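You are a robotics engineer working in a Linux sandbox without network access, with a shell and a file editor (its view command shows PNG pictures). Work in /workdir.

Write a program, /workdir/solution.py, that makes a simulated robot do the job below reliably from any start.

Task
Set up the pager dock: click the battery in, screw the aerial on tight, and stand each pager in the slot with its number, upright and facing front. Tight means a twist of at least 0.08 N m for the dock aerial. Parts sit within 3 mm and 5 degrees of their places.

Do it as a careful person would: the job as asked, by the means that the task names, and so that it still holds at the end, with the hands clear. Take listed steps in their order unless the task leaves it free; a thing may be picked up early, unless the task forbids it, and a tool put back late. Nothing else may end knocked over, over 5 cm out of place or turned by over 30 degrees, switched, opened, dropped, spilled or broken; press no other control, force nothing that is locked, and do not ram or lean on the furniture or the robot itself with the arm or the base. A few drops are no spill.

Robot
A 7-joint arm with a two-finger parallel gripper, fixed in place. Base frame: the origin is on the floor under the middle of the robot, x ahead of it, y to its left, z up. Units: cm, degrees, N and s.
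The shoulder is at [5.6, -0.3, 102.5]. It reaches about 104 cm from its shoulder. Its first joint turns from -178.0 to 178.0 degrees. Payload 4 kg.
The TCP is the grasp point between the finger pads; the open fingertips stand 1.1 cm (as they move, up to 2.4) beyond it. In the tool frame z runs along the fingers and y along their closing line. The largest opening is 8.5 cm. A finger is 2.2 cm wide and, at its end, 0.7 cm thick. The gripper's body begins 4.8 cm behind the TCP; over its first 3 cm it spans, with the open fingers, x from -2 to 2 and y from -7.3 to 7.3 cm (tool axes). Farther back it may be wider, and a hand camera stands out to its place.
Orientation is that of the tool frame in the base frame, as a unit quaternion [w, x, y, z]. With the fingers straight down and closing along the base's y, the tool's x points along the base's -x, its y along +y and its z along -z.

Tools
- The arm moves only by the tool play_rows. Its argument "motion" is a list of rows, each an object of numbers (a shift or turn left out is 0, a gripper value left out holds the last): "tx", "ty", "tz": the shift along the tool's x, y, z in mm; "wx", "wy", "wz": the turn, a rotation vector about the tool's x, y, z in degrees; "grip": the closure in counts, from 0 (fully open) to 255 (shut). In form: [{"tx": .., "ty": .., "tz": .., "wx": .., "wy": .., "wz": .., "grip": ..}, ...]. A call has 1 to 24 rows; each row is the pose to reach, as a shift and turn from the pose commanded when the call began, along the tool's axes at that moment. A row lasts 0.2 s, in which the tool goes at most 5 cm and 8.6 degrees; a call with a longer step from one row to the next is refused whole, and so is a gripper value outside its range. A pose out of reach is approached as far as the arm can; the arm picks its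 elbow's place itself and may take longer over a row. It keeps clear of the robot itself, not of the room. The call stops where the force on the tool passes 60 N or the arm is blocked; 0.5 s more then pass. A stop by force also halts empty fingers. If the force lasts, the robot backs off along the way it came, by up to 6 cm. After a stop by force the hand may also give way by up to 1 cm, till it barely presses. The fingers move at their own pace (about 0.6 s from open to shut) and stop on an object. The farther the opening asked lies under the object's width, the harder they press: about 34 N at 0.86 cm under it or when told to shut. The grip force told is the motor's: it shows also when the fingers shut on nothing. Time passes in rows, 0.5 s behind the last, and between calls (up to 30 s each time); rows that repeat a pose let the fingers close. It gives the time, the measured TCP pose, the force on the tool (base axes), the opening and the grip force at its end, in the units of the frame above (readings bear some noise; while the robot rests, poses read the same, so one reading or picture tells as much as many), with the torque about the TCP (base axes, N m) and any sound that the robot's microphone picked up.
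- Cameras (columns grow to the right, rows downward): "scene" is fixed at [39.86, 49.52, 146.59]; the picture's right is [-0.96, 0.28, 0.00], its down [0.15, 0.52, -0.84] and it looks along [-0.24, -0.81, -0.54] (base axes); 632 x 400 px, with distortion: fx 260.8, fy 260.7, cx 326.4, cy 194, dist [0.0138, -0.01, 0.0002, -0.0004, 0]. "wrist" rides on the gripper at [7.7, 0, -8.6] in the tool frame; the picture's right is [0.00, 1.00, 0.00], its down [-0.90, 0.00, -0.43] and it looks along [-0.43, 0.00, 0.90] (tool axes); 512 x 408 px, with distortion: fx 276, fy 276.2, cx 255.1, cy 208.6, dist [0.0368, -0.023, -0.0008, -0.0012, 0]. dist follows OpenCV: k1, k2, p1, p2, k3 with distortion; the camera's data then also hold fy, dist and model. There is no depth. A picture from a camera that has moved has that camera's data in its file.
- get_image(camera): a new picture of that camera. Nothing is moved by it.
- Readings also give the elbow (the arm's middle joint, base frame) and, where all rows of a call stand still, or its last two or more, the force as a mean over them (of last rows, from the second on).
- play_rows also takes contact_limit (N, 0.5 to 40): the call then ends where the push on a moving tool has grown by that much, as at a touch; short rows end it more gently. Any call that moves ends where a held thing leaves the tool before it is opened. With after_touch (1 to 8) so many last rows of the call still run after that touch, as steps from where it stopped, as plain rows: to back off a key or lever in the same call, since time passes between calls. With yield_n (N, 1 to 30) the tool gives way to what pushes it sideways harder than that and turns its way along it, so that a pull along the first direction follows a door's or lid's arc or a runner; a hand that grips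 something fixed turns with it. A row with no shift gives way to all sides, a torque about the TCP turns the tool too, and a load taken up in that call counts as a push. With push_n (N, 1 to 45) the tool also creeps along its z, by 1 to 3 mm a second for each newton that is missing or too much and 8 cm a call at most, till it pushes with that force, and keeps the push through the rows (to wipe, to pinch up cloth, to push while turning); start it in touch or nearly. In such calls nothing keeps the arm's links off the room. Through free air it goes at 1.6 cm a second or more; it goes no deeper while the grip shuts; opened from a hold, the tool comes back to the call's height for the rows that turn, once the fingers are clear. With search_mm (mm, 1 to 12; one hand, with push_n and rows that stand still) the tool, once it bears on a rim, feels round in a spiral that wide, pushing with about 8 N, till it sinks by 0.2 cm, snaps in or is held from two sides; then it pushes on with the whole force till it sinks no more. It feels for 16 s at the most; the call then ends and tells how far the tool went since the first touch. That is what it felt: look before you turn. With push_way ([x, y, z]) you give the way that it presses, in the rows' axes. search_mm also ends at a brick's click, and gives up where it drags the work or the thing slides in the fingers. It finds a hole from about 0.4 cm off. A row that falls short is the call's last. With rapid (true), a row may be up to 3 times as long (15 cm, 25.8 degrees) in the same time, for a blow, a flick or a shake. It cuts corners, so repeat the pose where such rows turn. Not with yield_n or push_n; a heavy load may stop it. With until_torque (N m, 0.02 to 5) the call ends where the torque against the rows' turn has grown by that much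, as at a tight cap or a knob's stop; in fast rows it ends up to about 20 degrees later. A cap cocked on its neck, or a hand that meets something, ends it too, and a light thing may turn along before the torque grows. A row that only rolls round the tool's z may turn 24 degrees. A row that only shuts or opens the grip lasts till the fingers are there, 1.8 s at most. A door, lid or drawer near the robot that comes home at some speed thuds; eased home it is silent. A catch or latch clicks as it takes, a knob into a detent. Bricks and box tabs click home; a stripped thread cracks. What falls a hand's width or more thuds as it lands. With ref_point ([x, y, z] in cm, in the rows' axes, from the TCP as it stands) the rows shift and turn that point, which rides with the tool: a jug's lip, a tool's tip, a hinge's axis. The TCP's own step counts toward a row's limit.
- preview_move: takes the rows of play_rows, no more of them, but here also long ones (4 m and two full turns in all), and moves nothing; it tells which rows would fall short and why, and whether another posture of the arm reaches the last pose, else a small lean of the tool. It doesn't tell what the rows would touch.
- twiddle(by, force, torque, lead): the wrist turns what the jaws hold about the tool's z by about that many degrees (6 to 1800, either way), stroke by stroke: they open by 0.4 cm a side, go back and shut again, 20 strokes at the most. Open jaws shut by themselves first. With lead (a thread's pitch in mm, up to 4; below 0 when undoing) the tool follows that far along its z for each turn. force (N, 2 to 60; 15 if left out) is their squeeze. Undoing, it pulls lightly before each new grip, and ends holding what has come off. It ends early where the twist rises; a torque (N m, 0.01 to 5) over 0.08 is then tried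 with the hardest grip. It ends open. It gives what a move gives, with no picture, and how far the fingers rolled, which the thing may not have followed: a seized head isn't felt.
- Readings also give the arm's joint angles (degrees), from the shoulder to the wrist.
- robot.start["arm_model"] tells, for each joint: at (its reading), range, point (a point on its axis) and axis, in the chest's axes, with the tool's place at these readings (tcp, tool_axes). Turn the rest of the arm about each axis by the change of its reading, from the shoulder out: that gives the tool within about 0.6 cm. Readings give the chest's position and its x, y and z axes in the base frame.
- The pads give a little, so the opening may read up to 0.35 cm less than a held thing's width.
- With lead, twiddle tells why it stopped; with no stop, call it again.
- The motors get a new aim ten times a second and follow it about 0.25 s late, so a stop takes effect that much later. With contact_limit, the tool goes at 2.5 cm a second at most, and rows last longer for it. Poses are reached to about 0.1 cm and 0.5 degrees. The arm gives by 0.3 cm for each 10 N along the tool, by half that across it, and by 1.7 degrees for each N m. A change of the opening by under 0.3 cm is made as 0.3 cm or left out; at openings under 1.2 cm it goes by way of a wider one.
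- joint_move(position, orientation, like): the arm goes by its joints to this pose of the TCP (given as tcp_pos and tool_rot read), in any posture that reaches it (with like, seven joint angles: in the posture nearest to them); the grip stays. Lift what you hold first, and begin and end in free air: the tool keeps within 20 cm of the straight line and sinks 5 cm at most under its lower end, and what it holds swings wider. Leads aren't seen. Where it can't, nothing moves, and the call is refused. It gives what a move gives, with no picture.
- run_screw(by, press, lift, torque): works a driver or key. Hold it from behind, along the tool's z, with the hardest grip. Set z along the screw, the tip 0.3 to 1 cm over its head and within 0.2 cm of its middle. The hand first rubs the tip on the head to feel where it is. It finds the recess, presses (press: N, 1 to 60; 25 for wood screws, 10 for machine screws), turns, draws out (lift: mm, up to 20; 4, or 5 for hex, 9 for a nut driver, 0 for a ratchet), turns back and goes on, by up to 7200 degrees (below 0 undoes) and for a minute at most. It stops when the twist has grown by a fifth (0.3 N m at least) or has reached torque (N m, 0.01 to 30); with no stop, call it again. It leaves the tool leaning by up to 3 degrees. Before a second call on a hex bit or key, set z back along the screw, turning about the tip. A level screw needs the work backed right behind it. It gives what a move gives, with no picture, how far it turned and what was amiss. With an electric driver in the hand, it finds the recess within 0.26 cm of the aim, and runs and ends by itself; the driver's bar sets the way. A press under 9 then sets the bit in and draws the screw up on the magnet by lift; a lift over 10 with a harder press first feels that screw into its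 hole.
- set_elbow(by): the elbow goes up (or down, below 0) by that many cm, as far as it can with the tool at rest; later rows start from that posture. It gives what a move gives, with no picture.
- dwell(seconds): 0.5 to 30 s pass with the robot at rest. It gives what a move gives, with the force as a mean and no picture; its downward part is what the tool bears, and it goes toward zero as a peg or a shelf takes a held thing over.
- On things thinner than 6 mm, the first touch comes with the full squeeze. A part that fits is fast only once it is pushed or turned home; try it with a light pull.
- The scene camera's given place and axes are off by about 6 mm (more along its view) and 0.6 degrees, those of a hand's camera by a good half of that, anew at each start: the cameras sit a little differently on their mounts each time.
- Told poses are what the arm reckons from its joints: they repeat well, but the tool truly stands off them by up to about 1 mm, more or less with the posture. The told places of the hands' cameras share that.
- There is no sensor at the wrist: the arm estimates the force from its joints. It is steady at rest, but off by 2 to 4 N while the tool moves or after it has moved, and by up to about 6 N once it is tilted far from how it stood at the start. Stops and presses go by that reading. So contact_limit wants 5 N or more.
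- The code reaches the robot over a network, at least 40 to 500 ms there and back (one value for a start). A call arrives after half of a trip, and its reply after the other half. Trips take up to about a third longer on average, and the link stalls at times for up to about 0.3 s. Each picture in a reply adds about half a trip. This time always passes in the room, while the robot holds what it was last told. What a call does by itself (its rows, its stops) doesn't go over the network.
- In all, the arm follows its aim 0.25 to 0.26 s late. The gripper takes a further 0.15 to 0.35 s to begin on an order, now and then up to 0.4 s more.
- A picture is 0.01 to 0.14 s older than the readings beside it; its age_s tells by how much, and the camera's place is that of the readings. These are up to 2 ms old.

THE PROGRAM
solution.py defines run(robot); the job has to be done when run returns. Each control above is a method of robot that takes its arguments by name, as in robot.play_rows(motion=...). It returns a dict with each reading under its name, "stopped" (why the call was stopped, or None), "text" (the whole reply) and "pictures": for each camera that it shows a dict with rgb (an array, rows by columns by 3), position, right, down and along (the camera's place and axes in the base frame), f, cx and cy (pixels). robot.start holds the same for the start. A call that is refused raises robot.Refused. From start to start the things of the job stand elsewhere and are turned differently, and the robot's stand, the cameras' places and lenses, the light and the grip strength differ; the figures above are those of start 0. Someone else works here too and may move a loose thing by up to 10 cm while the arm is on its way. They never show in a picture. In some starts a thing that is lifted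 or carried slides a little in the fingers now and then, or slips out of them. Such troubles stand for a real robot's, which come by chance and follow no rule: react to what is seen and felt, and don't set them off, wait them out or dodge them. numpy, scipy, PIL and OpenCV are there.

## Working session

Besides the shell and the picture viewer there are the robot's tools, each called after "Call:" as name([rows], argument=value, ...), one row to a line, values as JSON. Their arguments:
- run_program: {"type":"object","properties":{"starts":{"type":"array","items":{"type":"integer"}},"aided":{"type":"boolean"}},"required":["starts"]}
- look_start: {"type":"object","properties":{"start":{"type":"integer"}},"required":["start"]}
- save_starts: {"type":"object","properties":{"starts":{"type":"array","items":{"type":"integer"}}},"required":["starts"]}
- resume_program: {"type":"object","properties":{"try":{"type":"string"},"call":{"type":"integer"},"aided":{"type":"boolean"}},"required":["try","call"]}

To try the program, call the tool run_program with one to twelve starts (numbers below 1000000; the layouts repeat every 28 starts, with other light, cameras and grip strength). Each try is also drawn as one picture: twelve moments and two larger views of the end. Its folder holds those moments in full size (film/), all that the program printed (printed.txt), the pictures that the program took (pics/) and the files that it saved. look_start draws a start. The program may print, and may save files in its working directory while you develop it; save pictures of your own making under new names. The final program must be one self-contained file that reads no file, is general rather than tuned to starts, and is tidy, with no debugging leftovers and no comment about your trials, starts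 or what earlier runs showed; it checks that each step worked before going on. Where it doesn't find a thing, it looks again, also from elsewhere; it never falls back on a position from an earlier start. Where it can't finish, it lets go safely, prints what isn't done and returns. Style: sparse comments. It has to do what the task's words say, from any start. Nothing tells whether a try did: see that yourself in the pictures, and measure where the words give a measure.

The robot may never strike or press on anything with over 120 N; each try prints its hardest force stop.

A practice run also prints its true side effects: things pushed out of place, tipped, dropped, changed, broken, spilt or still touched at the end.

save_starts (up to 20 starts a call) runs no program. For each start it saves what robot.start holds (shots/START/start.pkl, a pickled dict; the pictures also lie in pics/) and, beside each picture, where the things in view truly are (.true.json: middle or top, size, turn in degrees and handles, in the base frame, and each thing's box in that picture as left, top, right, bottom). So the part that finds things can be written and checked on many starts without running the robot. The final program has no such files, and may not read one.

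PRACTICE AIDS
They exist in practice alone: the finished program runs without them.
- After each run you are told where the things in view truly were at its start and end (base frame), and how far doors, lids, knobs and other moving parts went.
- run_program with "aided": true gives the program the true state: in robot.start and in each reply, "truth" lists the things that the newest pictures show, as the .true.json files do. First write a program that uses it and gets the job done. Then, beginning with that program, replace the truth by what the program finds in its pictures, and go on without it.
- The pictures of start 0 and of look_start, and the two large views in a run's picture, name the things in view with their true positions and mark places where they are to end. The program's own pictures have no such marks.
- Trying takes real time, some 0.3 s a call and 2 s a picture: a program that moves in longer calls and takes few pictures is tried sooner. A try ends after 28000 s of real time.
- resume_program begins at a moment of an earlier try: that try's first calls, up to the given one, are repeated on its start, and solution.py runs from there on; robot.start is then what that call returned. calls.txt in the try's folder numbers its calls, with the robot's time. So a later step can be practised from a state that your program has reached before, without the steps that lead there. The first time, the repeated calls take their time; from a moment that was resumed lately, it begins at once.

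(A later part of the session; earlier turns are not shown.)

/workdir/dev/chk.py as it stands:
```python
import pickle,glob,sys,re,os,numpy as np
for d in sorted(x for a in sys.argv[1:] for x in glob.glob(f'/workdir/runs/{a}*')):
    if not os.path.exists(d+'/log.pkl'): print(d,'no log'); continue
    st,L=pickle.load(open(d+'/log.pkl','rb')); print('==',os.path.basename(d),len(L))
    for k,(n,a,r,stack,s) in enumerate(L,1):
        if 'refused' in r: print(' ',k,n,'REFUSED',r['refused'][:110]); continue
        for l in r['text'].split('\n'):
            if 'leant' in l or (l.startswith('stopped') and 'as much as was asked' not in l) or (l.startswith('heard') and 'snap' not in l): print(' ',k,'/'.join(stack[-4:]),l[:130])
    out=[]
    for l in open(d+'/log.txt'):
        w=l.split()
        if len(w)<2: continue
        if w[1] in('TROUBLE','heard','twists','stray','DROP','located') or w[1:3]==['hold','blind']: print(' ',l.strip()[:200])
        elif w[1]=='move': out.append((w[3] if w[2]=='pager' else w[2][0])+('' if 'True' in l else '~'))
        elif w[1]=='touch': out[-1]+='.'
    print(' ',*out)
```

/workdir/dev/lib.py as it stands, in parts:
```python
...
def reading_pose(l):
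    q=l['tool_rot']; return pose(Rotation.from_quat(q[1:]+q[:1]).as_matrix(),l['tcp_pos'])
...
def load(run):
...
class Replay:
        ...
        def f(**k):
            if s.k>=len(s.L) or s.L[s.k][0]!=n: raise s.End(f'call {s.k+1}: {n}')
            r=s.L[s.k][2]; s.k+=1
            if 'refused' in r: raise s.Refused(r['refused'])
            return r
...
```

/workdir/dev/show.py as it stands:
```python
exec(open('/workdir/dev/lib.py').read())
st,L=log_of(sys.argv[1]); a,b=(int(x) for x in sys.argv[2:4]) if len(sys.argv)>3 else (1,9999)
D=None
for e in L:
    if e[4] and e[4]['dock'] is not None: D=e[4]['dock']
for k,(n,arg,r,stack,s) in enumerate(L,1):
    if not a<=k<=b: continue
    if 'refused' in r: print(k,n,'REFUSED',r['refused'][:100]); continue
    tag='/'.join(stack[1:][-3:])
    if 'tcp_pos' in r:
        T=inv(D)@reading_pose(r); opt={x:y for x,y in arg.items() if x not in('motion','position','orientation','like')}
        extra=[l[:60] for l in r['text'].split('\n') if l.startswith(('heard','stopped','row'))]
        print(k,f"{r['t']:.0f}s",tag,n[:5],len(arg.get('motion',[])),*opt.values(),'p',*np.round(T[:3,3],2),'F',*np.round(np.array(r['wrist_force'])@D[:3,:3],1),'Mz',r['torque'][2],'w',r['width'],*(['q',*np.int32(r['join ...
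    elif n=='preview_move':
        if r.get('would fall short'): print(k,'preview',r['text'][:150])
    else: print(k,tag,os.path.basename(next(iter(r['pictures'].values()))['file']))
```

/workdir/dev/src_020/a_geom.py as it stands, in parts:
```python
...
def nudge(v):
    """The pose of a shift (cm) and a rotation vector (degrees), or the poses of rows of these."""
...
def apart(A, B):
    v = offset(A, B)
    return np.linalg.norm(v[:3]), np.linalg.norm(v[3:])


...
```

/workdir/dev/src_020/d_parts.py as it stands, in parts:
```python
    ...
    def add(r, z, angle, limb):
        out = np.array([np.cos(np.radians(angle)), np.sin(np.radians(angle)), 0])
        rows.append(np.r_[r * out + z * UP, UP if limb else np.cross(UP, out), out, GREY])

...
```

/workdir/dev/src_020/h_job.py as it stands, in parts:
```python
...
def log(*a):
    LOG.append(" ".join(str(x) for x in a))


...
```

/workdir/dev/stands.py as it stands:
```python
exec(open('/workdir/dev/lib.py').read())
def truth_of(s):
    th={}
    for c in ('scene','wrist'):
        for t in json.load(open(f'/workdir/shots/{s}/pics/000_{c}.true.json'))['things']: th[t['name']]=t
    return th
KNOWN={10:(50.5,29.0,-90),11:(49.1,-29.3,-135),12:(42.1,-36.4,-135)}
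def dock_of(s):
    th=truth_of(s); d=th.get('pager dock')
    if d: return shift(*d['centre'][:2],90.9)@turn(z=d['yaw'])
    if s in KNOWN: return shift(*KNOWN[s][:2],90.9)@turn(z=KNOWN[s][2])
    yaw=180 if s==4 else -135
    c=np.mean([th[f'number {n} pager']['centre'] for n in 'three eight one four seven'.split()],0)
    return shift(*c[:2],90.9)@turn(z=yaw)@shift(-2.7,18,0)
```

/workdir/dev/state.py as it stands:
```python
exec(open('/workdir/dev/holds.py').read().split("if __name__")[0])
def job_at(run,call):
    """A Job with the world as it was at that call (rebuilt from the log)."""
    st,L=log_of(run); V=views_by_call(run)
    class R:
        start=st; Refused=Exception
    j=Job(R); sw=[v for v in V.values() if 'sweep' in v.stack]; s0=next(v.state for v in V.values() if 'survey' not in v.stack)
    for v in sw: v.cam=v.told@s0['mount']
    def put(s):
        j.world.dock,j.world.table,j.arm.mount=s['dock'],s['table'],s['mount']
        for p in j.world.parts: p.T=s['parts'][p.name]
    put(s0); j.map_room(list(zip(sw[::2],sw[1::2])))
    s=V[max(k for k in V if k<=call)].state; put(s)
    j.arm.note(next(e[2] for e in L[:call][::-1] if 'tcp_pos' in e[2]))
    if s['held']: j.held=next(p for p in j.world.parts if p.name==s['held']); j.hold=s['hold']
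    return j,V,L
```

```bash
cd /workdir && awk '$1>=425 && $1<=600' runs/020_start13/log.txt | cut -c1-110; python dev/show.py 020_start13 440 490 | cut -c1-170
```

```text
426 hold [-0.    0.08  0.1   0.5  -0.02 -0.07] 1.0 1.4
429 hold [-0.    0.07  0.06  0.14 -0.02 -0.05] 1.0 1.3
432 touch (0, 0) -0.02
432 in -0.02
440 dock [ 0.02 -0.03  0.  ] 0.55
440 seat pager 1 [-0.05  0.08 -0.16  0.   -0.33 -0.  ] 0.99
440 move pager 5 False [[0.0, 0.0, -1.0], [0.0, 0.0, 1.7]]
444 sight [-0.07 -0.08  0.1 ] 1.0
446 sight [-0.01  0.02  0.1 ] 1.0
450 hold [-0.    0.03  0.07 -0.35  0.03 -0.11] 1.0 0.8
453 hold [-0.    0.03  0.06 -0.36  0.02 -0.11] 1.0 0.8
457 move pager 5 True [[0.0, -0.6, -0.8], [0.0, 2.2, 1.9]]
460 sight [ 0.02 -0.05 -0.16] 1.0
462 sight [-0.02  0.   -0.2 ] 1.0
466 hold [ 0.03 -0.04 -0.02 -0.17  0.02  0.15] 0.94 0.8
469 hold [ 0.03 -0.06 -0.01 -0.27  0.03  0.08] 0.8 0.8
473 touch (0, 0) 2.6
475 hold [ 0.02 -0.33 -0.15  2.23  0.05 -0.31] 0.77 3.6
478 hold [  0.02   0.16   1.04 -27.45   1.08   0.28] 0.91 38.9
481 hold [-0.01  0.06  0.03  0.34  0.59 -0.14] 0.98 0.6
484 touch (0, 0) 6.42
486 hold [-0.01  0.06  0.03  0.35  0.58 -0.13] 0.98 0.6
489 touch (0, 0.13) 6.86
491 hold [-0.01  0.06  0.03  0.32  0.56 -0.19] 0.98 0.6
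494 touch (0, -0.13) 7.29
496 hold [-0.01  0.06  0.03  0.29  0.57 -0.18] 0.98 0.6
499 touch (0.12, 0) 7.67
501 hold [-0.01  0.06  0.04  0.21  0.57 -0.2 ] 0.97 0.5
504 touch (-0.12, 0) 8.07
506 hold [-0.01  0.06  0.04  0.2   0.56 -0.24] 0.98 0.5
509 touch (0, 0.26) 8.38
511 hold [-0.01  0.06  0.03  0.2   0.56 -0.25] 0.98 0.5
514 touch (0, -0.26) 8.72
516 hold [-0.    0.05  0.03  0.27  0.52 -0.2 ] 0.98 0.5
519 touch (0.18, 0.18) 9.06
521 hold [-0.01  0.06  0.03  0.26  0.53 -0.25] 0.98 0.6
524 touch (-0.18, -0.18) 9.37
526 hold [-0.    0.05  0.02  0.31  0.51 -0.24] 0.98 0.6
529 touch (0.18, -0.18) 9.7
531 hold [-0.01  0.05  0.03  0.23  0.53 -0.29] 0.98 0.6
534 touch (-0.18, 0.18) 10.02
536 hold [-0.01  0.05  0.03  0.24  0.46 -0.28] 0.98 0.6
539 touch (0, 0) 10.28
540 TROUBLE the pager 5 doesn't go into its place
553 move pager 5 True [[0.0, -0.7, -0.7], [0.0, 3.7, 1.8]]
557 sight [-0.04 -0.06 -0.05] 0.98
559 sight [ 0.02 -0.02  0.04] 0.95
563 hold [-0.03  0.06  0.08  0.16 -0.04 -0.07] 0.95 1.3
565 TROUBLE the arm was stopped on its way
574 move pager 5 True [[0.0, -0.7, -0.7], [0.0, 3.7, 1.8]]
578 sight [-0.09 -0.12 -0.05] 0.96
580 sight [-0.01  0.01  0.05] 0.95
584 hold [0.02 0.06 0.09 0.51 0.   0.18] 0.95 1.1
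587 hold [ 0.01 -0.38 -0.    0.08  0.02  0.07] 1.0 8.0
590 touch (0, 0) -0.17
590 in -0.17
595 dock [ 0.06  0.28 -1.16] 0.2
598 dock [-0.57 -0.24  4.39] 0.43
440 inspect/look_at/look 493_wrist.png
441 1063s by_joints/follow/glide play_ 1 p 13.37 -6.21 16.93 F 1.8 -1.4 0.5 Mz 0.22 w 5.96
442 1069s <genexpr>/by_joints/swing_to joint 0 p 19.89 8.91 13.38 F 1.4 -0.0 0.1 Mz 0.22 w 5.96
443 1070s by_joints/follow/glide play_ 2 p 19.86 8.89 9.39 F 1.5 1.0 0.0 Mz 0.28 w 6.0
444 pick/sight/look 497_wrist.png
445 1076s come_down/lower/glide play_ 20 8 p 19.85 8.77 4.6 F 1.2 -0.4 1.0 Mz 0.32 w 5.96
446 pick/sight/look 499_wrist.png
447 1079s come_down/lower/glide play_ 9 8 p 19.82 8.79 2.34 F 0.6 0.1 -0.2 Mz 0.25 w 5.96
448 1081s fetch/pick/grip play_ 1 p 19.82 8.81 2.38 F 0.6 -0.1 0.0 Mz 0.26 w 4.48
449 1083s pick/rise/glide play_ 4 p 19.84 8.77 5.88 F 0.4 0.6 -1.1 Mz 0.03 w 4.48
450 pick/check_hold/look 504_wrist.png
452 1088s by_rows/follow/glide play_ 14 p 31.28 -8.69 5.85 F -0.8 -0.1 -0.6 Mz 0.23 w 4.48
453 carry/check_hold/look 507_wrist.png
454 1091s line_up/settle/glide play_ 4 p 31.27 -8.68 3.84 F -0.4 0.2 -0.4 Mz 0.18 w 4.48
455 1094s put_down/lower/glide play_ 9 7 p 31.24 -8.6 2.39 F 0.1 0.2 3.6 Mz 0.15 w 4.48
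456 1096s put_down/let_go/grip play_ 1 p 31.25 -8.62 2.39 F 1.0 0.4 -0.2 Mz 0.12 w 6.0
457 1098s let_go/rise/glide play_ 7 p 31.26 -8.7 9.21 F 0.0 0.0 -0.4 Mz 0.14 w 6.0
458 1100s by_joints/follow/glide play_ 1 p 31.26 -8.7 9.17 F -0.2 -0.2 -0.4 Mz 0.15 w 6.0
459 1103s <genexpr>/by_joints/swing_to joint 0 p 29.11 -8.54 9.56 F -1.0 0.3 -0.6 Mz 0.09 w 6.0
460 pick/sight/look 514_wrist.png
461 1109s come_down/lower/glide play_ 20 8 p 29.15 -8.56 4.78 F 0.8 0.9 0.4 Mz -0.01 w 6.0
462 pick/sight/look 516_wrist.png
463 1112s come_down/lower/glide play_ 9 8 p 29.17 -8.55 2.54 F -0.2 0.9 0.1 Mz 0.12 w 6.0
464 1114s fetch/pick/grip play_ 1 p 29.16 -8.54 2.57 F -0.3 1.1 0.2 Mz 0.09 w 4.48
465 1116s pick/rise/glide play_ 4 p 29.13 -8.59 6.03 F 0.1 1.9 -1.4 Mz -0.19 w 4.48
466 pick/check_hold/look 520_wrist.png
468 1123s by_rows/follow/glide play_ 20 p 12.97 -5.34 14.08 F -4.3 -2.9 -2.8 Mz -0.25 w 4.48
469 carry/check_hold/look 523_wrist.png
470 1126s line_up/settle/glide play_ 4 p 16.06 -3.86 13.47 F -12.0 1.6 -10.6 Mz -0.51 w 4.48
471 1129s line_up/settle/glide play_ 7 p 14.02 -5.24 12.65 F 0.3 -1.1 -1.0 Mz 0.11 w 4.48
472 1130s line_up/settle/glide play_ 2 p 13.33 -5.28 12.1 F 0.8 -0.2 -1.7 Mz 0.12 w 4.48
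473 1133s insert/lower/glide play_ 24 7 p 13.09 -5.28 11.55 F 0.7 -1.5 -0.5 Mz 0.19 w 4.52 stopped in row 9: the force on the tool changed by as much a
474 1134s insert/rise/glide play_ 1 p 13.22 -5.24 12.08 F 0.0 -0.9 -1.2 Mz 0.2 w 4.52
475 insert/check_hold/look 529_wrist.png
476 1137s line_up/settle/glide play_ 1 p 9.71 -5.39 13.95 F -46.1 8.4 18.7 Mz -2.42 w 4.52 stopped in row 1: the force on the tool passed its limit at 
477 1140s line_up/settle/glide play_ 8 p 16.99 -5.34 12.42 F 26.5 -4.2 -15.1 Mz 1.83 w 4.52 stopped in row 4: the force on the tool passed its limit at 
478 insert/check_hold/look 533_wrist.png
479 1146s line_up/settle/glide play_ 8 p 9.23 -5.33 15.75 F -0.6 -1.7 0.6 Mz -0.11 w 4.52
480 1147s line_up/settle/glide play_ 12 p 9.32 -5.35 15.7 F -1.7 -1.5 -0.2 Mz -0.24 w 4.52
481 insert/check_hold/look 536_wrist.png
482 1149s line_up/settle/glide play_ 12 p 9.49 -5.28 15.52 F -1.9 -1.9 -0.1 Mz -0.29 w 4.52
483 1151s line_up/settle/glide play_ 11 p 9.72 -5.17 15.33 F -2.0 -0.9 -0.4 Mz -0.15 w 4.52
484 1153s insert/lower/glide play_ 24 7 p 9.78 -5.0 15.05 F -2.3 -1.2 -0.5 Mz -0.19 w 4.52
485 1154s insert/rise/glide play_ 1 p 9.79 -5.03 15.63 F -1.3 -0.8 -1.3 Mz -0.13 w 4.52
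486 insert/check_hold/look 541_wrist.png
487 1156s line_up/settle/glide play_ 7 p 10.27 -4.98 15.7 F -2.0 -1.0 -1.3 Mz -0.1 w 4.52
488 1157s line_up/settle/glide play_ 6 p 10.54 -4.87 15.77 F -1.2 -0.8 -0.3 Mz -0.06 w 4.52
489 1159s insert/lower/glide play_ 24 7 p 10.47 -4.81 15.48 F -1.9 -2.1 -0.3 Mz -0.16 w 4.52
490 1160s insert/rise/glide play_ 1 p 10.5 -4.79 16.09 F -1.5 -2.6 -0.5 Mz -0.25 w 4.52
```

```bash
cd /workdir && python dev/show.py 020_start13 463 484 q | cut -c1-200; python - <<'E'
import pickle
st,L=pickle.load(open('/workdir/runs/020_start13/log.pkl','rb'))
for k in (467,468,470,471,476):
    n,a,r,stack,s=L[k-1]; print(k,n,a.get('motion',[None])[-1]); print(r['text'][:700]); print()
print(st['arm_model']['range'])
E
```

```text
463 1112s come_down/lower/glide play_ 9 8 p 29.17 -8.55 2.54 F -0.2 0.9 0.1 Mz 0.12 w 6.0 q -37 33 0 97 31 78 38
464 1114s fetch/pick/grip play_ 1 p 29.16 -8.54 2.57 F -0.3 1.1 0.2 Mz 0.09 w 4.48 q -37 33 0 97 31 78 38
465 1116s pick/rise/glide play_ 4 p 29.13 -8.59 6.03 F 0.1 1.9 -1.4 Mz -0.19 w 4.48 q -37 30 0 95 31 82 41
466 pick/check_hold/look 520_wrist.png
468 1123s by_rows/follow/glide play_ 20 p 12.97 -5.34 14.08 F -4.3 -2.9 -2.8 Mz -0.25 w 4.48 q -53 -1 -10 129 8 2 -10
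469 carry/check_hold/look 523_wrist.png
470 1126s line_up/settle/glide play_ 4 p 16.06 -3.86 13.47 F -12.0 1.6 -10.6 Mz -0.51 w 4.48 q -83 -1 -35 132 4 -3 -4
471 1129s line_up/settle/glide play_ 7 p 14.02 -5.24 12.65 F 0.3 -1.1 -1.0 Mz 0.11 w 4.48 q -87 0 -43 132 -19 -4 19
472 1130s line_up/settle/glide play_ 2 p 13.33 -5.28 12.1 F 0.8 -0.2 -1.7 Mz 0.12 w 4.48 q -76 1 -33 131 -37 -3 36
473 1133s insert/lower/glide play_ 24 7 p 13.09 -5.28 11.55 F 0.7 -1.5 -0.5 Mz 0.19 w 4.52 q -73 2 -31 132 -41 -5 39 stopped in row 9: the force on the tool changed by as much a
474 1134s insert/rise/glide play_ 1 p 13.22 -5.24 12.08 F 0.0 -0.9 -1.2 Mz 0.2 w 4.52 q -73 1 -30 131 -42 -3 41
475 insert/check_hold/look 529_wrist.png
476 1137s line_up/settle/glide play_ 1 p 9.71 -5.39 13.95 F -46.1 8.4 18.7 Mz -2.42 w 4.52 q -74 1 -35 129 -34 -3 33 stopped in row 1: the force on the tool passed its limit at 
477 1140s line_up/settle/glide play_ 8 p 16.99 -5.34 12.42 F 26.5 -4.2 -15.1 Mz 1.83 w 4.52 q -78 -1 -34 134 -54 -6 52 stopped in row 4: the force on the tool passed its limit at 
478 insert/check_hold/look 533_wrist.png
479 1146s line_up/settle/glide play_ 8 p 9.23 -5.33 15.75 F -0.6 -1.7 0.6 Mz -0.11 w 4.52 q -67 9 -34 144 -12 -45 11
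480 1147s line_up/settle/glide play_ 12 p 9.32 -5.35 15.7 F -1.7 -1.5 -0.2 Mz -0.24 w 4.52 q -79 11 -48 145 -16 -47 16
481 insert/check_hold/look 536_wrist.png
482 1149s line_up/settle/glide play_ 12 p 9.49 -5.28 15.52 F -1.9 -1.9 -0.1 Mz -0.29 w 4.52 q -91 17 -64 144 -23 -51 26
483 1151s line_up/settle/glide play_ 11 p 9.72 -5.17 15.33 F -2.0 -0.9 -0.4 Mz -0.15 w 4.52 q -97 33 -84 144 -38 -63 47
484 1153s insert/lower/glide play_ 24 7 p 9.78 -5.0 15.05 F -2.3 -1.2 -0.5 Mz -0.19 w 4.52 q -97 34 -84 145 -37 -63 48
467 preview_move {'tx': 104.07933687318419, 'ty': 25.43586286451948, 'tz': -124.96893915143815, 'wx': -5.554364933298717, 'wy': 80.86269231924078, 'wz': 65.39032664651594}
every row is in reach

468 play_rows {'tx': 70.65438116948414, 'ty': 25.435862864519336, 'tz': -164.80325019362496, 'wx': -5.554364933298717, 'wy': 80.86269231924078, 'wz': 65.39032664651594}
t: 1123.1
tcp_pos: [40.1, -32.14, 105.01]
tool_rot: [0.155, 0.84, -0.344, 0.39]
wrist_force: [3.2, 4.1, -2.8]
torque: [-0.84, -0.13, -0.25]
width: 4.48
gripper_force: 41.8
joint angles: [-53.2, -1.7, -10.0, 129.9, 8.9, 2.1, -10.2]
elbow: [4.69, 0.82, 144.52]
joints allow a turn about the tool's z of: [250.0, -250.0]
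chest position: [0.01, 0.01, 102.46]
chest axes: [[1.0, 0.0, -0.0001], [0.0, 1.0, 0.0], [0.0001, 0.0, 1.0]]

470 play_rows {'tx': -15.39907286931026, 'ty': 3.312267117552903, 'tz': 11.692162517811404, 'wx': -0.611343707150256, 'wy': 0.1488457859348586, 'wz': -0.030420477852809893}
t: 1126.3
tcp_pos: [37.6, -34.48, 104.4]
tool_rot: [0.18, 0.822, -0.366, 0.397]
wrist_force: [11.9, 2.1, -10.6]
torque: [-0.83, 0.11, -0.51]
width: 4.48
gripper_force: 41.4
joint angles: [-83.3, -1.0, -35.1, 132.5, 4.2, -3.6, -4.4]
elbow: [5.2, 1.0, 144.49]
joints allow a turn about the tool's z of: [260.0, -260.0]
chest position: [0.17, -0.14, 102.48]
chest axes: [[1.0, 0.0, -0.0019], [0.0, 1.0, 0.0015], [0.0019, -0.0015, 1.0]]

471 play_rows {'tx': -11.24869531854685, 'ty': -31.080942703223407, 'tz': 6.838478369239631, 'wx': 2.8264278110875503, 'wy': -1.9141653925861777, 'wz': -1.8718636830048885}
t: 1128.7
tcp_pos: [39.13, -32.55, 103.58]
tool_rot: [0.168, 0.834, -0.346, 0.396]
wrist_force: [-0.6, 1.0, -1.0]
torque: [-0.37, -0.14, 0.11]
width: 4.48
gripper_force: 42.1
joint angles: [-87.6, 0.5, -43.4, 132.7, -19.4, -4.2, 19.2]
elbow: [5.29, 0.0, 144.6]
joints allow a turn about the tool's z of: [260.0, -160.0]
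chest position: [0.0, -0.01, 102.46]
chest axes: [[1.0, 0.0, 0.0], [0.0, 1.0, 0.0], [0.0, 0.0, 1.0]]

476 play_rows {'tx': 2.7229769477905563, 'ty': -0.3978783567093114, 'tz': -2.9137664422396625, 'wx': -0.24264634121947407, 'wy': -2.2347282197194556, 'wz': -0.2043493232134592}
t: 1137.0
tcp_pos: [43.19, -31.11, 104.88]
tool_rot: [0.153, 0.84, -0.318, 0.411]
wrist_force: [46.5, 5.9, 18.7]
torque: [0.15, 3.86, -2.42]
width: 4.52
gripper_force: 41.4
joint angles: [-74.4, 1.3, -35.4, 129.8, -34.8, -3.7, 33.7]
elbow: [5.5, -0.79, 144.61]
joints allow a turn about the tool's z of: [260.0, -160.0]
chest position: [0.2, -0.03, 102.5]
chest axes: [[1.0, 0.0, -0.0023], [0.0, 1.0, 0.0004], [0.0023, -0.0004, 1.0]]
stops so far: 1, the hardest at 87 N
stopped in row 1: the force on the tool passed its limit at 87 N (the readings are from after the stop); the commanded pose is now the measured one

[[-175.0, 175.0], [-126.0, 126.0], [-175.0, 175.0], [2.0, 145.0], [-175.0, 175.0], [-117.0, 117.0], [-175.0, 175.0]]
```

```bash
cd /workdir && cat > dev/sing.py <<'E'
exec(open('/workdir/dev/lib.py').read())
np.set_printoptions(suppress=True,linewidth=200,precision=2)
rows=[]
for d in sorted(x for a in sys.argv[1:] for x in glob.glob(f'/workdir/runs/{a}*')):
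    if not os.path.exists(d+'/log.pkl'): continue
    st,L=pickle.load(open(d+'/log.pkl','rb')); prev=st; ins=[]
    for k,(n,a,r,stack,s) in enumerate(L,1):
        if 'tcp_pos' not in r or n=='get_image': continue
        if n=='play_rows' and 'tx' in a['motion'][-1] and 'tighten' not in stack:
            m=a['motion'][-1]; goal=reading_pose(prev)@nudge([m['tx']/10,m['ty']/10,m['tz']/10,m['wx'],m['wy'],m['wz']])
            e=apart(goal,reading_pose(r)); q0,q1=np.array(prev['joint angles']),np.array(r['joint angles'])
            if not r['stopped'] or 'limit at' in r['stopped']: rows.append((e[0],e[1],abs(q1[1]),abs(q1[5]),q0[5]*q1[5]<0,np.abs(q1-q0)[[0,2]].max(),len(a['motion']),int(d.split('start')[-1]),k,q1[3]))
        if 'insert' in stack and 'lower' in stack: ins.append((int(r['joint angles'][1]),int(r['joint angles'][5])))
        prev=r
    print(os.path.basename(d),sorted(set(ins),key=lambda f:abs(f[1]))[:4])
R=np.array(rows,float)
for lo,hi in ((0,5),(5,10),(10,15),(15,22),(22,35),(35,200)):
    for a,b in ((0,6),(6,15),(15,200)):
        m=(R[:,3]>=lo)&(R[:,3]<hi)&(R[:,2]>=a)&(R[:,2]<b)
        if m.any(): print('q6',lo,hi,'q2',a,b,'n',m.sum(),'err 50/90/max',np.percentile(R[m,0],[50,90,100]))
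print(R[(R[:,0]>0.5)&~((R[:,7]==13)&(R[:,8]>465))])
print('flips',R[R[:,4]>0])
E
python dev/sing.py 017 018 019 020
```

```text
017_start1 [(51, 0), (7, 25), (12, -29), (-14, -33)]
017_start25 [(-4, -7), (3, -9), (4, 18), (1, 21)]
018_start10 [(56, -2), (57, -2), (57, -3), (24, 34)]
019_start3 [(8, 0), (7, 0), (3, 2), (4, 4)]
019_start4 [(25, 14), (25, 15), (50, -20), (51, -20)]
019_start6 [(5, 13), (4, 13), (6, 14), (7, 15)]
020_start13 [(2, -5), (5, -9), (-9, 14), (10, -14)]
020_start16 [(2, 2), (1, 3), (10, -23), (10, -24)]
020_start17 [(19, -19), (11, 19), (11, 20), (21, -20)]
020_start18 [(21, 10), (21, -32), (21, -33), (34, -33)]
020_start19 [(46, -26), (47, -27), (32, 31), (30, 34)]
020_start20 [(9, 8), (9, 9), (5, -22), (6, -23)]
020_start21 [(33, -24), (34, -25), (35, 30), (37, -31)]
020_start22 [(51, -21), (52, -22), (27, 32), (28, 33)]
020_start23 [(26, 22), (26, 23), (30, 25), (24, 26)]
020_start24 [(3, 8), (3, 9), (6, 14), (6, 15)]
020_start5 [(15, 5), (45, -26), (46, -27), (19, -29)]
020_start9 [(47, -26), (48, -27), (55, -32), (56, -33)]
q6 0 5 q2 0 6 n 18 err 50/90/max [0.11 1.63 3.79]
q6 0 5 q2 6 15 n 5 err 50/90/max [0.09 0.15 0.16]
q6 0 5 q2 15 200 n 13 err 50/90/max [ 8.  22.6 32. ]
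q6 5 10 q2 0 6 n 27 err 50/90/max [0.09 0.16 3.7 ]
q6 5 10 q2 6 15 n 9 err 50/90/max [0.08 0.14 0.16]
q6 5 10 q2 15 200 n 11 err 50/90/max [0.12 0.81 0.85]
q6 10 15 q2 0 6 n 25 err 50/90/max [0.09 0.18 4.41]
q6 10 15 q2 6 15 n 14 err 50/90/max [0.09 0.1  0.11]
q6 10 15 q2 15 200 n 12 err 50/90/max [0.1  0.18 0.23]
q6 15 22 q2 0 6 n 78 err 50/90/max [0.08 0.13 0.23]
q6 15 22 q2 6 15 n 97 err 50/90/max [0.07 0.13 0.23]
q6 15 22 q2 15 200 n 42 err 50/90/max [0.08 0.15 0.22]
q6 22 35 q2 0 6 n 49 err 50/90/max [0.06 0.12 0.15]
q6 22 35 q2 6 15 n 161 err 50/90/max [0.08 0.17 0.34]
q6 22 35 q2 15 200 n 269 err 50/90/max [0.08 0.18 0.33]
q6 35 200 q2 0 6 n 343 err 50/90/max [0.07 0.11 0.23]
q6 35 200 q2 6 15 n 589 err 50/90/max [0.07 0.13 5.73]
q6 35 200 q2 15 200 n 2805 err 50/90/max [ 0.07  0.22 22.61]
[[   1.63    0.51   35.7   117.7     0.     24.7     6.      1.    643.     61.9 ]
 [   6.14    0.87   35.    117.7     0.      0.2     4.      1.    645.     62.  ]
 [   4.02    2.14   31.3   117.6     0.     17.1     3.     25.    600.     66.  ]
 [   5.93    0.11   64.7   113.2     0.      0.7    12.     10.     48.      1.9 ]
 [   0.55    0.34   28.9    65.2     0.      0.4    11.     10.     90.     66.5 ]
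 [   1.48    1.8    62.     97.6     0.      0.2     9.     10.    126.     41.7 ]
 [   1.36    1.66   62.2   117.8     0.      3.7    14.     10.    127.     18.7 ]
 [  13.32    1.54   39.4   107.3     0.      0.4     9.     10.    290.     32.6 ]
 [   2.87    4.53   12.4    62.1     0.      0.9     3.     10.    294.     83.4 ]
 [   2.96    5.32   11.9    60.9     0.      2.3     4.     10.    296.     84.2 ]
 [   2.95    4.32   35.8   101.7     0.     38.7    18.     10.    309.     44.8 ]
 [   3.86    9.67   36.9   109.1     0.      1.      4.     10.    312.     40.  ]
 [   0.84    1.43   18.5    40.6     0.      1.3     5.     10.    368.    104.8 ]
 [   0.73    1.22   16.7    44.7     0.      4.8     7.     10.    377.    101.2 ]
 [   0.83    0.36   38.5    92.2     0.      0.5     4.     10.    428.     50.4 ]
 [   0.82    0.32   38.3    91.7     0.      0.1     2.     10.    429.     50.9 ]
 [   0.79    0.58   37.7    90.5     0.      0.3     2.     10.    430.     52.  ]
 [   0.55    1.01   37.1    88.6     0.      0.3     2.     10.    431.     53.6 ]
 [   0.78    1.01   18.5    42.5     0.      0.9     5.     10.    488.    104.  ]
 [   0.76    0.62   18.5    42.      0.      0.4     2.     10.    489.    104.6 ]
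 [   0.71    0.74   18.5    41.4     0.      0.3     2.     10.    490.    105.1 ]
 [   0.67    1.2    18.8    42.      0.      0.7     2.     10.    491.    104.2 ]
 [   0.85    1.45   48.9     5.8     0.      4.4     5.     10.    529.    119.9 ]
 [   0.81    0.88   49.3     5.8     0.      0.2     2.     10.    530.    120.3 ]
 [   0.7     1.01   45.9     9.3     0.      3.9     2.     10.    531.    119.5 ]
 [   7.      0.     57.4     3.      0.      0.      7.     10.    538.    121.8 ]
 [   4.      0.     57.4     3.      0.      0.      2.     10.    539.    121.8 ]
 [   8.      0.     57.4     3.      0.      0.      4.     10.    540.    121.7 ]
 [  12.      0.     57.4     3.      0.      0.      6.     10.    541.    121.8 ]
 [  17.      0.     57.4     3.      0.      0.      9.     10.    542.    121.8 ]
 [  24.      0.     57.4     3.      0.      0.     12.     10.    543.    121.7 ]
 [  32.      0.     57.4     3.      0.      0.     16.     10.    544.    121.8 ]
 [   4.      0.     57.4     3.      0.      0.      2.     10.    546.    121.8 ]
 [   8.      0.     57.4     3.      0.      0.      4.     10.    547.    121.8 ]
 [  12.      0.     57.4     3.      0.      0.      6.     10.    548.    121.8 ]
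 [   0.88    1.03   27.1    44.1     0.      0.3     4.     10.    582.    118.8 ]
 [   0.78    1.     27.5    44.7     0.      0.1     2.     10.    583.    119.3 ]
 [   0.77    1.14   27.2    44.      0.      0.5     2.     10.    584.    118.8 ]
 [   1.62    2.64   25.1    41.9     0.      1.      7.     10.    589.    116.1 ]
 [   3.57    0.38   45.     79.6     0.      2.3    20.     10.    612.     55.6 ]
 [   0.58    0.28   45.1   101.3     0.      0.4    13.     10.    613.     33.6 ]
 [   3.68    0.     45.1    79.1     0.      2.1    20.     10.    626.     55.8 ]
 [   3.53    0.28   45.1    79.5     0.      2.2    20.     10.    638.     55.5 ]
 [   0.62    0.28   45.2   101.2     0.      0.5    13.     10.    639.     33.7 ]
 [   3.53    0.28   45.2    79.7     0.      2.1    20.     10.    652.     55.4 ]
 [   0.57    0.28   45.1   101.2     0.      0.5    13.     10.    653.     33.8 ]
 [   0.76    1.     21.6    48.1     0.      0.3     4.     10.    703.    114.6 ]
 [   0.66    0.84   21.6    48.      0.      0.1     2.     10.    704.    115.5 ]
 [   0.61    0.66   21.8    48.2     0.      0.1     2.     10.    705.    115.9 ]
 [   0.62    1.13   21.8    47.9     0.      0.3     2.     10.    706.    114.9 ]
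 [   1.19    1.72   25.5    51.3     0.      1.5     4.     10.    710.    117.1 ]
 [   1.11    1.11   26.     51.9     0.      0.2     3.     10.    711.    117.8 ]
 [   0.63    1.16   26.4    51.2     0.      0.5     3.     10.    713.    117.  ]
 [   0.56    0.48   17.8    82.2     0.      0.9    14.     10.   1195.     79.9 ]
 [   6.21    0.17   41.6   117.5     0.     30.      9.     10.   1834.     45.2 ]
 [   2.07    0.16   39.4    83.2     0.      5.5    20.     10.   2168.     57.3 ]
 [   0.59    0.71   38.2    92.7     0.      0.4     4.     10.   2208.     49.1 ]
 [   0.62    1.12   37.8    92.1     0.      0.3     2.     10.   2209.     49.7 ]
 [   0.59    0.28   37.6    91.7     0.      0.1     2.     10.   2210.     50.2 ]
 [   0.56    0.28   37.3    91.1     0.      0.1     2.     10.   2211.     50.8 ]
 [   1.1     1.22   37.6    91.7     0.      0.3     4.     10.   2294.     50.3 ]
 [   0.99    1.24   37.3    91.1     0.      0.4     3.     10.   2295.     51.1 ]
 [   0.63    0.34   37.2    90.2     0.      0.3     2.     10.   2296.     52.2 ]
 [   0.58    1.01   37.2    83.4     0.      0.2    10.     10.   2299.     58.  ]
 [   0.74    1.87   38.3    96.3     0.      0.6     7.     10.   2302.     45.2 ]
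 [   0.87    0.49   54.     87.      0.      0.8    13.      4.     77.     19.4 ]
 [   0.88    0.59   55.7    88.9     0.      0.7    13.      4.     90.     15.7 ]
 [   3.74    0.29   48.4   117.8     0.      1.      6.      4.    293.     37.3 ]
 [   8.43    0.63   47.8   117.6     0.      2.6     5.      4.    295.     37.5 ]
 [   2.44    0.13   52.2   117.9     0.     17.3    13.      4.    312.     30.  ]
 [  18.72    2.15   55.6   117.7     0.     41.8    17.      4.    423.     16.9 ]
 [   1.12    1.32   54.6   117.9     0.      0.2     2.      4.    426.     16.4 ]
 [   6.68    0.15   45.2   117.5     0.     14.9     4.     13.    371.     36.  ]
 [   5.31    1.63   46.8   117.7     0.     42.      4.     16.    336.     35.2 ]
 [  14.71    0.94   45.1   117.5     0.      9.6    13.     17.    281.     40.7 ]
 [  13.94    1.02   43.9   117.6     0.     15.8    13.     18.    343.     42.7 ]
 [   8.35    0.9    49.5   117.6     0.     37.3     9.     18.    441.     36.  ]
 [  14.98    0.53   49.    117.6     0.      0.1     8.     18.    443.     36.1 ]
 [  22.61    0.52   48.7   117.8     0.      0.2    12.     18.    444.     35.7 ]
 [   1.28    0.61   61.7   107.7     0.      0.3     2.     19.     52.      1.8 ]
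 [   3.56    0.22   49.3   117.5     0.     31.1     9.     20.    415.     31.1 ]
 [  10.11    0.74   49.3   117.4     0.      2.6     6.     20.    417.     31.  ]
 [  17.63    0.74   48.9   117.5     0.      0.     10.     20.    419.     30.6 ]
 [   4.41    0.22    1.     11.4     1.     66.     21.     20.    422.    131.2 ]
 [   9.82    0.19   48.5   118.      0.      0.3     9.     21.    221.     37.7 ]
 [  16.44    0.72   48.    117.6     0.      3.6     9.     21.    222.     38.  ]
 [   8.18    1.27   49.2   117.8     0.     10.8     9.     21.    265.     33.6 ]
 [  14.94    0.35   46.    117.7     0.     15.8    13.     22.    271.     40.4 ]
 [  18.18   90.26   45.    117.7     0.      5.6    24.      5.    254.     41.4 ]
 [  10.29    0.47   44.6   117.7     0.      0.2     6.      5.    255.     41.4 ]
 [  18.93    1.77   54.3   117.8     0.     25.7    17.      9.    361.     20.2 ]]
flips [[   0.19    0.24   14.9    29.6     1.     33.6    21.      1.    474.    130.2 ]
 [   0.15    0.18   20.3    25.8     1.     50.8    21.      1.    527.    125.9 ]
 [   0.04    0.2    20.9    36.4     1.     67.     21.      1.    547.    136.1 ]
 [   0.13    0.27   20.6    31.2     1.     55.9    23.      1.    566.    132.6 ]
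 [   0.13    0.31    9.     21.      1.     68.     20.      1.    602.    136.4 ]
 [   0.14    0.15    7.7     4.8     1.    102.6    24.      1.    622.    128.5 ]
 [   0.11    0.      2.7    14.7     1.     22.      6.      1.    647.    136.  ]
 [   0.07    0.21    2.7    11.1     1.     60.6     5.     25.    602.    133.  ]
 [   0.1     0.11    0.6     3.4     1.      3.      4.     25.    746.    134.4 ]
 [   0.13    0.      7.2     9.1     1.      6.6     7.     25.    753.    128.3 ]
 [   0.04    0.     13.4    11.9     1.     41.3     7.     25.    964.    132.2 ]
 [   0.04    0.21   35.     29.1     1.     54.6    23.     10.   1861.    132.9 ]
 [   0.08    0.42   27.3    28.4     1.     74.3    21.      3.    203.    129.4 ]
 [   0.23    0.34   19.6    32.3     1.     57.1    24.      3.    223.    131.  ]
 [   0.07    0.28    8.3    18.8     1.      8.5    24.      3.    263.    130.5 ]
 [   0.07    0.27    7.8    15.4     1.     64.8    23.      3.    300.    134.1 ]
 [   0.1     0.      2.1    15.1     1.     28.5     7.      3.    343.    118.2 ]
 [   0.12    0.28   43.3    13.7     1.     71.9    20.      4.    265.    112.9 ]
 [   0.09    0.4    47.3    17.1     1.     85.4    21.      4.    331.    117.5 ]
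 [   0.07    0.13   29.      1.6     1.      6.7     2.      4.    338.    111.3 ]
 [   0.09    0.17   47.     31.3     1.     87.9    23.      4.    352.    124.3 ]
 [   0.15    0.66   14.6    28.3     1.     40.1    21.      6.    216.    130.1 ]
 [   0.08    0.23   21.9    29.      1.     54.6    24.      6.    237.    128.1 ]
 [   0.05    0.28   14.4    30.2     1.     56.7    21.      6.    256.    136.  ]
 [   0.09    0.46   20.1    22.1     1.     64.6    24.      6.    450.    129.  ]
 [   0.06    0.38   10.4    21.      1.     81.7    20.      6.    487.    137.2 ]
 [   0.09    0.17    9.      4.3     1.     58.9    24.      6.    507.    129.2 ]
 [   0.02    0.36   27.     27.6     1.     73.5    21.     13.    238.    129.2 ]
 [   0.1     0.36   15.4    29.4     1.     34.1    22.     13.    258.    130.4 ]
 [   0.22    0.4    16.5    34.1     1.     49.3    24.     13.    298.    134.2 ]
 [   0.1     0.41    7.6    15.2     1.     65.1    23.     13.    333.    133.9 ]
 [   0.12    0.2     4.5    16.8     1.     45.      8.     13.    373.    132.8 ]
 [   3.38    3.89    1.      3.6     1.     30.1     4.     13.    470.    132.5 ]
 [   0.11    0.41   43.4   102.4     1.    224.8    23.     13.    543.     96.6 ]
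 [   0.1     0.11    5.7     9.7     1.     22.     20.     13.    713.    133.8 ]
 [   0.04    0.34    5.3     8.3     1.     17.5    11.     13.    720.    127.3 ]
 [   0.1     0.15   10.2    14.3     1.      7.     24.     13.    723.    133.5 ]
 [   0.11    0.     11.4    17.6     1.     12.7     8.     13.    726.    125.1 ]
 [   0.04    0.14   28.9    29.      1.     74.4    20.     16.    203.    129.3 ]
 [   0.02    0.48   15.1    29.5     1.     33.4    23.     16.    222.    130.6 ]
 [   0.1     0.16   12.4    31.9     1.     47.3    23.     16.    262.    134.7 ]
 [   0.06    0.15    7.3    14.9     1.     64.1    23.     16.    299.    133.8 ]
 [   0.11    0.11    4.     17.      1.     42.      8.     16.    338.    133.4 ]
 [   0.09    0.25   19.5    24.7     1.     32.2    21.     17.    202.    121.9 ]
 [   0.09    0.19   20.9    30.7     1.     22.      8.     17.    241.    122.6 ]
 [   0.08    0.27   20.     29.3     1.     49.     21.     17.    261.    128.6 ]
 [   0.06    0.2    22.7    33.      1.     72.7    21.     17.    320.    134.2 ]
 [   0.15    0.4     4.7    14.7     1.     46.9    24.     17.    356.    125.4 ]
 [   0.07    0.28   10.1     6.7     1.     43.1     4.     17.    395.    127.2 ]
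 [   0.03    0.2     2.6     7.9     1.     62.8     7.     17.    399.    122.  ]
 [   0.01    0.     20.4    26.6     1.     32.4     9.     18.    345.    122.4 ]
 [   0.12    0.26   28.8    27.      1.     69.9    21.     18.    364.    126.7 ]
 [   0.13    0.34   15.8    27.8     1.     10.5    24.     18.    384.    127.1 ]
 [   0.08    0.29   14.5    28.      1.     30.1    23.     18.    420.    131.6 ]
 [   0.04    0.16   20.1    35.3     1.     55.5    13.     18.    446.    131.4 ]
 [   0.13    0.4    11.4    29.7     1.     33.7    19.     18.    465.    136.9 ]
 [   0.07    0.37    6.5    19.4     1.     65.5    20.     18.    503.    134.7 ]
 [   0.07    0.15   38.8    18.9     1.     70.3    21.     19.    208.    117.2 ]
 [   0.12    0.54   32.3    26.3     1.     65.5    24.     19.    229.    122.  ]
 [   0.03    0.36   50.6    31.4     1.    105.9    20.     19.    250.    122.7 ]
 [   0.17    0.22   37.4    32.3     1.     82.7    24.     19.    269.    127.4 ]
 [   0.13    0.33   31.     30.3     1.     78.7    21.     20.    256.    129.5 ]
 [   0.11    0.26   14.1    29.6     1.     21.3    24.     20.    318.    130.9 ]
 [   0.18    0.19    9.     20.      1.     19.8    21.     20.    356.    130.6 ]
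 [   4.41    0.22    1.     11.4     1.     66.     21.     20.    422.    131.2 ]
 [   0.07    0.25   10.      9.7     1.     50.4     2.     20.    427.    121.8 ]
 [   0.28    0.59    2.1     8.5     1.      8.5    20.     20.    511.    135.6 ]
 [   0.11    0.39   28.4    19.5     1.     44.6    21.     21.    202.    111.9 ]
 [   0.09    0.15   27.     25.5     1.     25.4     9.     21.    224.    114.5 ]
 [   0.13    0.38   31.1    24.1     1.     59.2    21.     21.    245.    118.3 ]
 [   0.05    0.33   44.1    38.2     1.     84.9    24.     21.    304.    124.2 ]
 [   0.13    0.18   34.1    40.5     1.     50.7     6.     21.    341.    126.7 ]
 [   0.04    0.27   15.     28.1     1.     42.9    24.     21.    396.    127.3 ]
 [   0.23    0.2    43.2    14.      1.     73.2    21.     22.    251.    112.8 ]
 [   0.04    0.34   43.8    28.5     1.     83.6    24.     22.    312.    124.4 ]
 [   0.13    0.26   19.5    25.7     1.     24.6    21.     23.    202.    121.7 ]
 [   0.11    0.54   21.3    24.5     1.     27.1    24.     23.    222.    120.3 ]
 [   0.05    0.38   21.8    30.1     1.     54.4    21.     23.    242.    128.2 ]
 [   0.07    0.32   25.9    31.      1.     55.2    24.     23.    262.    125.7 ]
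 [   0.12    0.35   14.2    34.1     1.     24.5     6.     23.    375.    133.3 ]
 [   0.06    0.24   11.8    20.2     1.     89.1    21.     23.    411.    134.8 ]
 [   0.11    0.46   13.     20.1     1.     59.4    20.     23.    447.    132.  ]
 [   0.02    0.3    17.5    31.5     1.     51.5    21.     24.    271.    131.7 ]
 [   0.2     0.41   22.7    29.7     1.     58.     24.     24.    291.    128.1 ]
 [   0.11    0.22   23.4    36.2     1.     79.3    20.     24.    311.    136.5 ]
 [   0.13    0.59    7.7    19.6     1.     74.8    20.     24.    368.    137.  ]
 [   0.03    0.14    5.6     8.3     1.     50.8     4.     24.    405.    132.  ]
 [   0.12    0.3    37.8    18.8     1.     69.6    21.      5.    234.    117.4 ]
 [   0.11    0.16   29.9    27.5     1.     73.6    24.      5.    309.    127.6 ]
 [   0.05    0.47   11.9    18.      1.     64.4     8.      5.    445.    134.  ]
 [   0.07    0.51   39.6    18.6     1.     71.6    21.      9.    228.    117.  ]
 [   0.16    0.51   35.8    28.6     1.     75.3    23.      9.    248.    122.1 ]
 [   0.08    0.32   45.8    24.8     1.     85.8    21.      9.    268.    122.2 ]
 [   0.16    0.4    36.8    31.      1.     79.     24.      9.    289.    127.3 ]]
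```

```bash
cd /workdir && python dev/chk.py 019 020 | grep REFUSED | cut -c1-150 | awk '{$1="";print}' | sort | uniq -c; python - <<'E'
import pickle,glob,numpy as np,os
for d in sorted(glob.glob('/workdir/runs/01[6-9]*')+glob.glob('/workdir/runs/020*')):
    if not os.path.exists(d+'/log.pkl') or '018' in d: continue
    st,L=pickle.load(open(d+'/log.pkl','rb')); last={}; held=set()
    for k,(n,a,r,stack,s) in enumerate(L,1):
        if s and s['held']: held.add(s['held'].split()[-1])
        for t in r.get('truth',[]) or []:
            c=np.array(t.get('centre',t.get('top',[0,0,0])))
            if t['name'] in last and np.linalg.norm(c-last[t['name']][0])>1 and abs(c[2]-last[t['name']][0][2])<.2 and not(s and s['held']) and c[2]<93.5+3*('aerial' in t['name']) and not any('put_down' in e[3] for e in L[last[t['name']][1]:k]): print(os.path.basename(d),t['name'],last[t['name']][1],k,np.round(c-last[t['name']][0],1),'/'.join(stack[-4:]))
            last[t['name']]=(c,k)
E
```

```text
     67  joint_move REFUSED it found no way there; nothing moved
017_start25 dock battery 39 40 [-6.8  0.8  0. ] pick/come_down/lower/glide
019_start4 dock battery 75 76 [-2.  -0.8  0. ] insert/fetch/drag/glide
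019_start4 dock battery 88 89 [-2.5 -0.8  0. ] insert/fetch/drag/glide
019_start4 number three pager 309 310 [-6.4  2.3  0. ] pick/come_down/lower/glide
020_start13 pager dock 475 476 [4.4 2.3 0. ] insert/line_up/settle/glide
020_start20 number eight pager 267 268 [0.7 4.2 0. ] pick/come_down/lower/glide
020_start22 dock battery 36 37 [-2.   4.6  0. ] pick/come_down/lower/glide
020_start5 number three pager 267 268 [ 4.8 -4.   0. ] travel/<genexpr>/by_joints/swing_to
```

```bash
cd /workdir && cat dev/plan_all.py
```

```text
exec(open('/workdir/dev/stands.py').read())
if not os.path.exists('/workdir/dev/clutter2.pkl'):
    exec(open('/workdir/dev/state.py').read()); w=job_at('019_start6',100)[0].world
    pickle.dump((w.dock,w.corner,w.clutter,w.ground),open('/workdir/dev/clutter2.pkl','wb'))
CL=pickle.load(open('/workdir/dev/clutter2.pkl','rb'))
def graft(w):
    D,c,cl,g=CL; w.corner=np.r_[w.dock[:2,3]-70,w.table]; w.unknown_below=-np.inf
    X=apply(D@inv(w.dock),w.corner+np.moveaxis(np.indices(cl.shape),0,-1))-c
    w.clutter=ndimage.map_coordinates(cl,np.moveaxis(X,-1,0),order=1,mode='nearest'); w.ground=ndimage.map_coordinates(g,np.moveaxis(X[:,:,0,:2],-1,0),order=1,mode='nearest')
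def true_world(s,rng=None):
    th=truth_of(s); st=pickle.load(open(f'/workdir/shots/{s}/start.pkl','rb')); w=World(0); w.dock=dock_of(s); w.table=90.9
    for n,k in NUM.items():
        t=th.get(f'number {n} pager')
        if t: w.pagers[k].T=shift(*t['centre'][:2],91.65)@turn(z=t['yaw'])
    t=th.get('dock battery'); w.battery.T=shift(*t['centre'][:2],92.0)@turn(z=t['yaw']) if t else w.dock@shift(16,8,1.1)
    t=th.get('dock aerial')
    if t is None: w.aerial.T=w.dock@shift(-21,-4,0)
    elif t['tilt']<30: w.aerial.T=shift(*t['centre'][:2],90.9)
    else: w.aerial.T=shift(*t['centre'][:2],90.9)@turn(z=t['yaw'] if rng is None else rng.uniform(0,360))@shift(y=-3.5)@AERIAL_LYING
    graft(w)
    return w,Planner(w,Kinematics(st))
def lean(T): return int(round(np.degrees(np.arccos(np.clip(-T[2,2],-1,1)))))
def solve(w,pl,p):
    out=''
    for k in range(5):
        try: g,S,fin=pl.next_move(p,k)
        except (Trouble,TypeError) as e: out+=' !!'+str(e)[:12]; p.T=w.dock@p.seats[0]; return out
        if fin: S=w.dock@S
        out+=f"{lean(p.T@g.G)}>{lean(S@g.G)}"+('' if fin else '@%d,%d '%tuple(apply(inv(w.dock),S[:3,3])[:2])); p.T=S
        if fin: return out
    return out+' !!loop'
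if __name__=='__main__':
  for s in [int(x) for x in sys.argv[1:]] or range(28):
    t=time.time(); w,pl=true_world(s%28,np.random.default_rng(s)); o=[]
    for p in [w.battery,w.aerial]+[w.pagers[n] for n in (4,8,3,7,2,6,1,5)]:
        if p.T is not None: o.append(p.name[-1 if 'pager' in p.name else 0]+':'+solve(w,pl,p))
        if p is w.aerial: q=pl.stroke(p); o.append(f'S{len(q)}/{lean(q[0])}')
    print(s,' '.join(o),f'{time.time()-t:.0f}s',flush=True)
```

```bash
cd /workdir && python - <<'E'
import pickle,glob,numpy as np,os
for d in sorted(glob.glob('/workdir/runs/019*')+glob.glob('/workdir/runs/020*')):
    st,L=pickle.load(open(d+'/log.pkl','rb')); q=None; lastk=-9
    for k,(n,a,r,stack,s) in enumerate(L,1):
        if 'refused' in r:
            if k-lastk>2: print(os.path.basename(d)[4:],k,stack[2:5],np.int32(q),np.int32(a['like']))
            lastk=k
        elif 'joint angles' in r: q=r['joint angles']
E
```

```text
start4 294 ['fit_part', 'insert', 'carry'] [-72  48 -13  37   0 117 154] [-66  16   0 114 121  25  44]
start4 424 ['fit_part', 'insert', 'carry'] [-66  55 -43  16  11 117 102] [-60  -1   0  95  50  35 121]
start13 370 ['fit_part', 'insert', 'carry'] [-34  43 -28  36  -8 117 -67] [-70  -6 -25 123 -40   2  38]
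start13 628 ['fit_part', 'locate', 'search'] [-21   8   1 100  15  44 -30] [-61 -20   0 124 -11  47  22]
start13 697 ['fit_part', 'locate', 'search'] [-21   7   1 100  15  43 -30] [-61 -20   0 124 -11  47  22]
start13 762 ['fit_part', 'locate', 'search'] [-18   7   5 100  14  43 -30] [-61 -20   0 124 -11  47  22]
start13 831 ['fit_part', 'locate', 'search'] [-21   7   1 100  15  43 -31] [-61 -20   0 124 -11  47  22]
start13 898 ['fit_part', 'locate', 'search'] [-20   7   2 100  15  43 -30] [-61 -20   0 124 -11  47  22]
start13 961 ['fit_part', 'locate', 'search'] [-18   7   4 100  14  43 -29] [-61 -20   0 124 -11  47  22]
start13 1029 ['fit_part', 'locate', 'search'] [-18   8   5 100  14  44 -29] [-61 -20   0 124 -11  47  22]
start13 1096 ['fit_part', 'locate', 'search'] [-21   7   1 100  15  43 -31] [-61 -20   0 124 -11  47  22]
start16 335 ['fit_part', 'insert', 'carry'] [-30  41 -15  38 -16 117 -63] [-70  -6 -25 123 -46   2  44]
start18 442 ['fit_part', 'insert', 'carry'] [-26  49 -22  36   3 117 -32] [-81   2 -40 121 -26  -9  26]
start20 276 ['locate', 'search', 'look_at'] [-13 -18  -1 121  17  54 -40] [-58 -21   0 126 -26  53  -8]
start20 416 ['fit_part', 'insert', 'carry'] [-31  49 -31  31  -4 117 113] [ -88   -7  -40  123  -71    6 -110]
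start20 423 ['fit_part', 'insert', 'carry'] [-97  -1 -52 131   1 -11 176] [ -79    6  -40  135  -17  -21 -162]
start20 521 ['<genexpr>', 'by_joints', 'swing_to'] [-37  -9   0 129  14  18 -19] [-37 -13   0 116   7  35 -12]
start9 362 ['fit_part', 'insert', 'carry'] [-69  54 -28  20  -6 117 105] [-70  -3   0  93  31  36 143]
```

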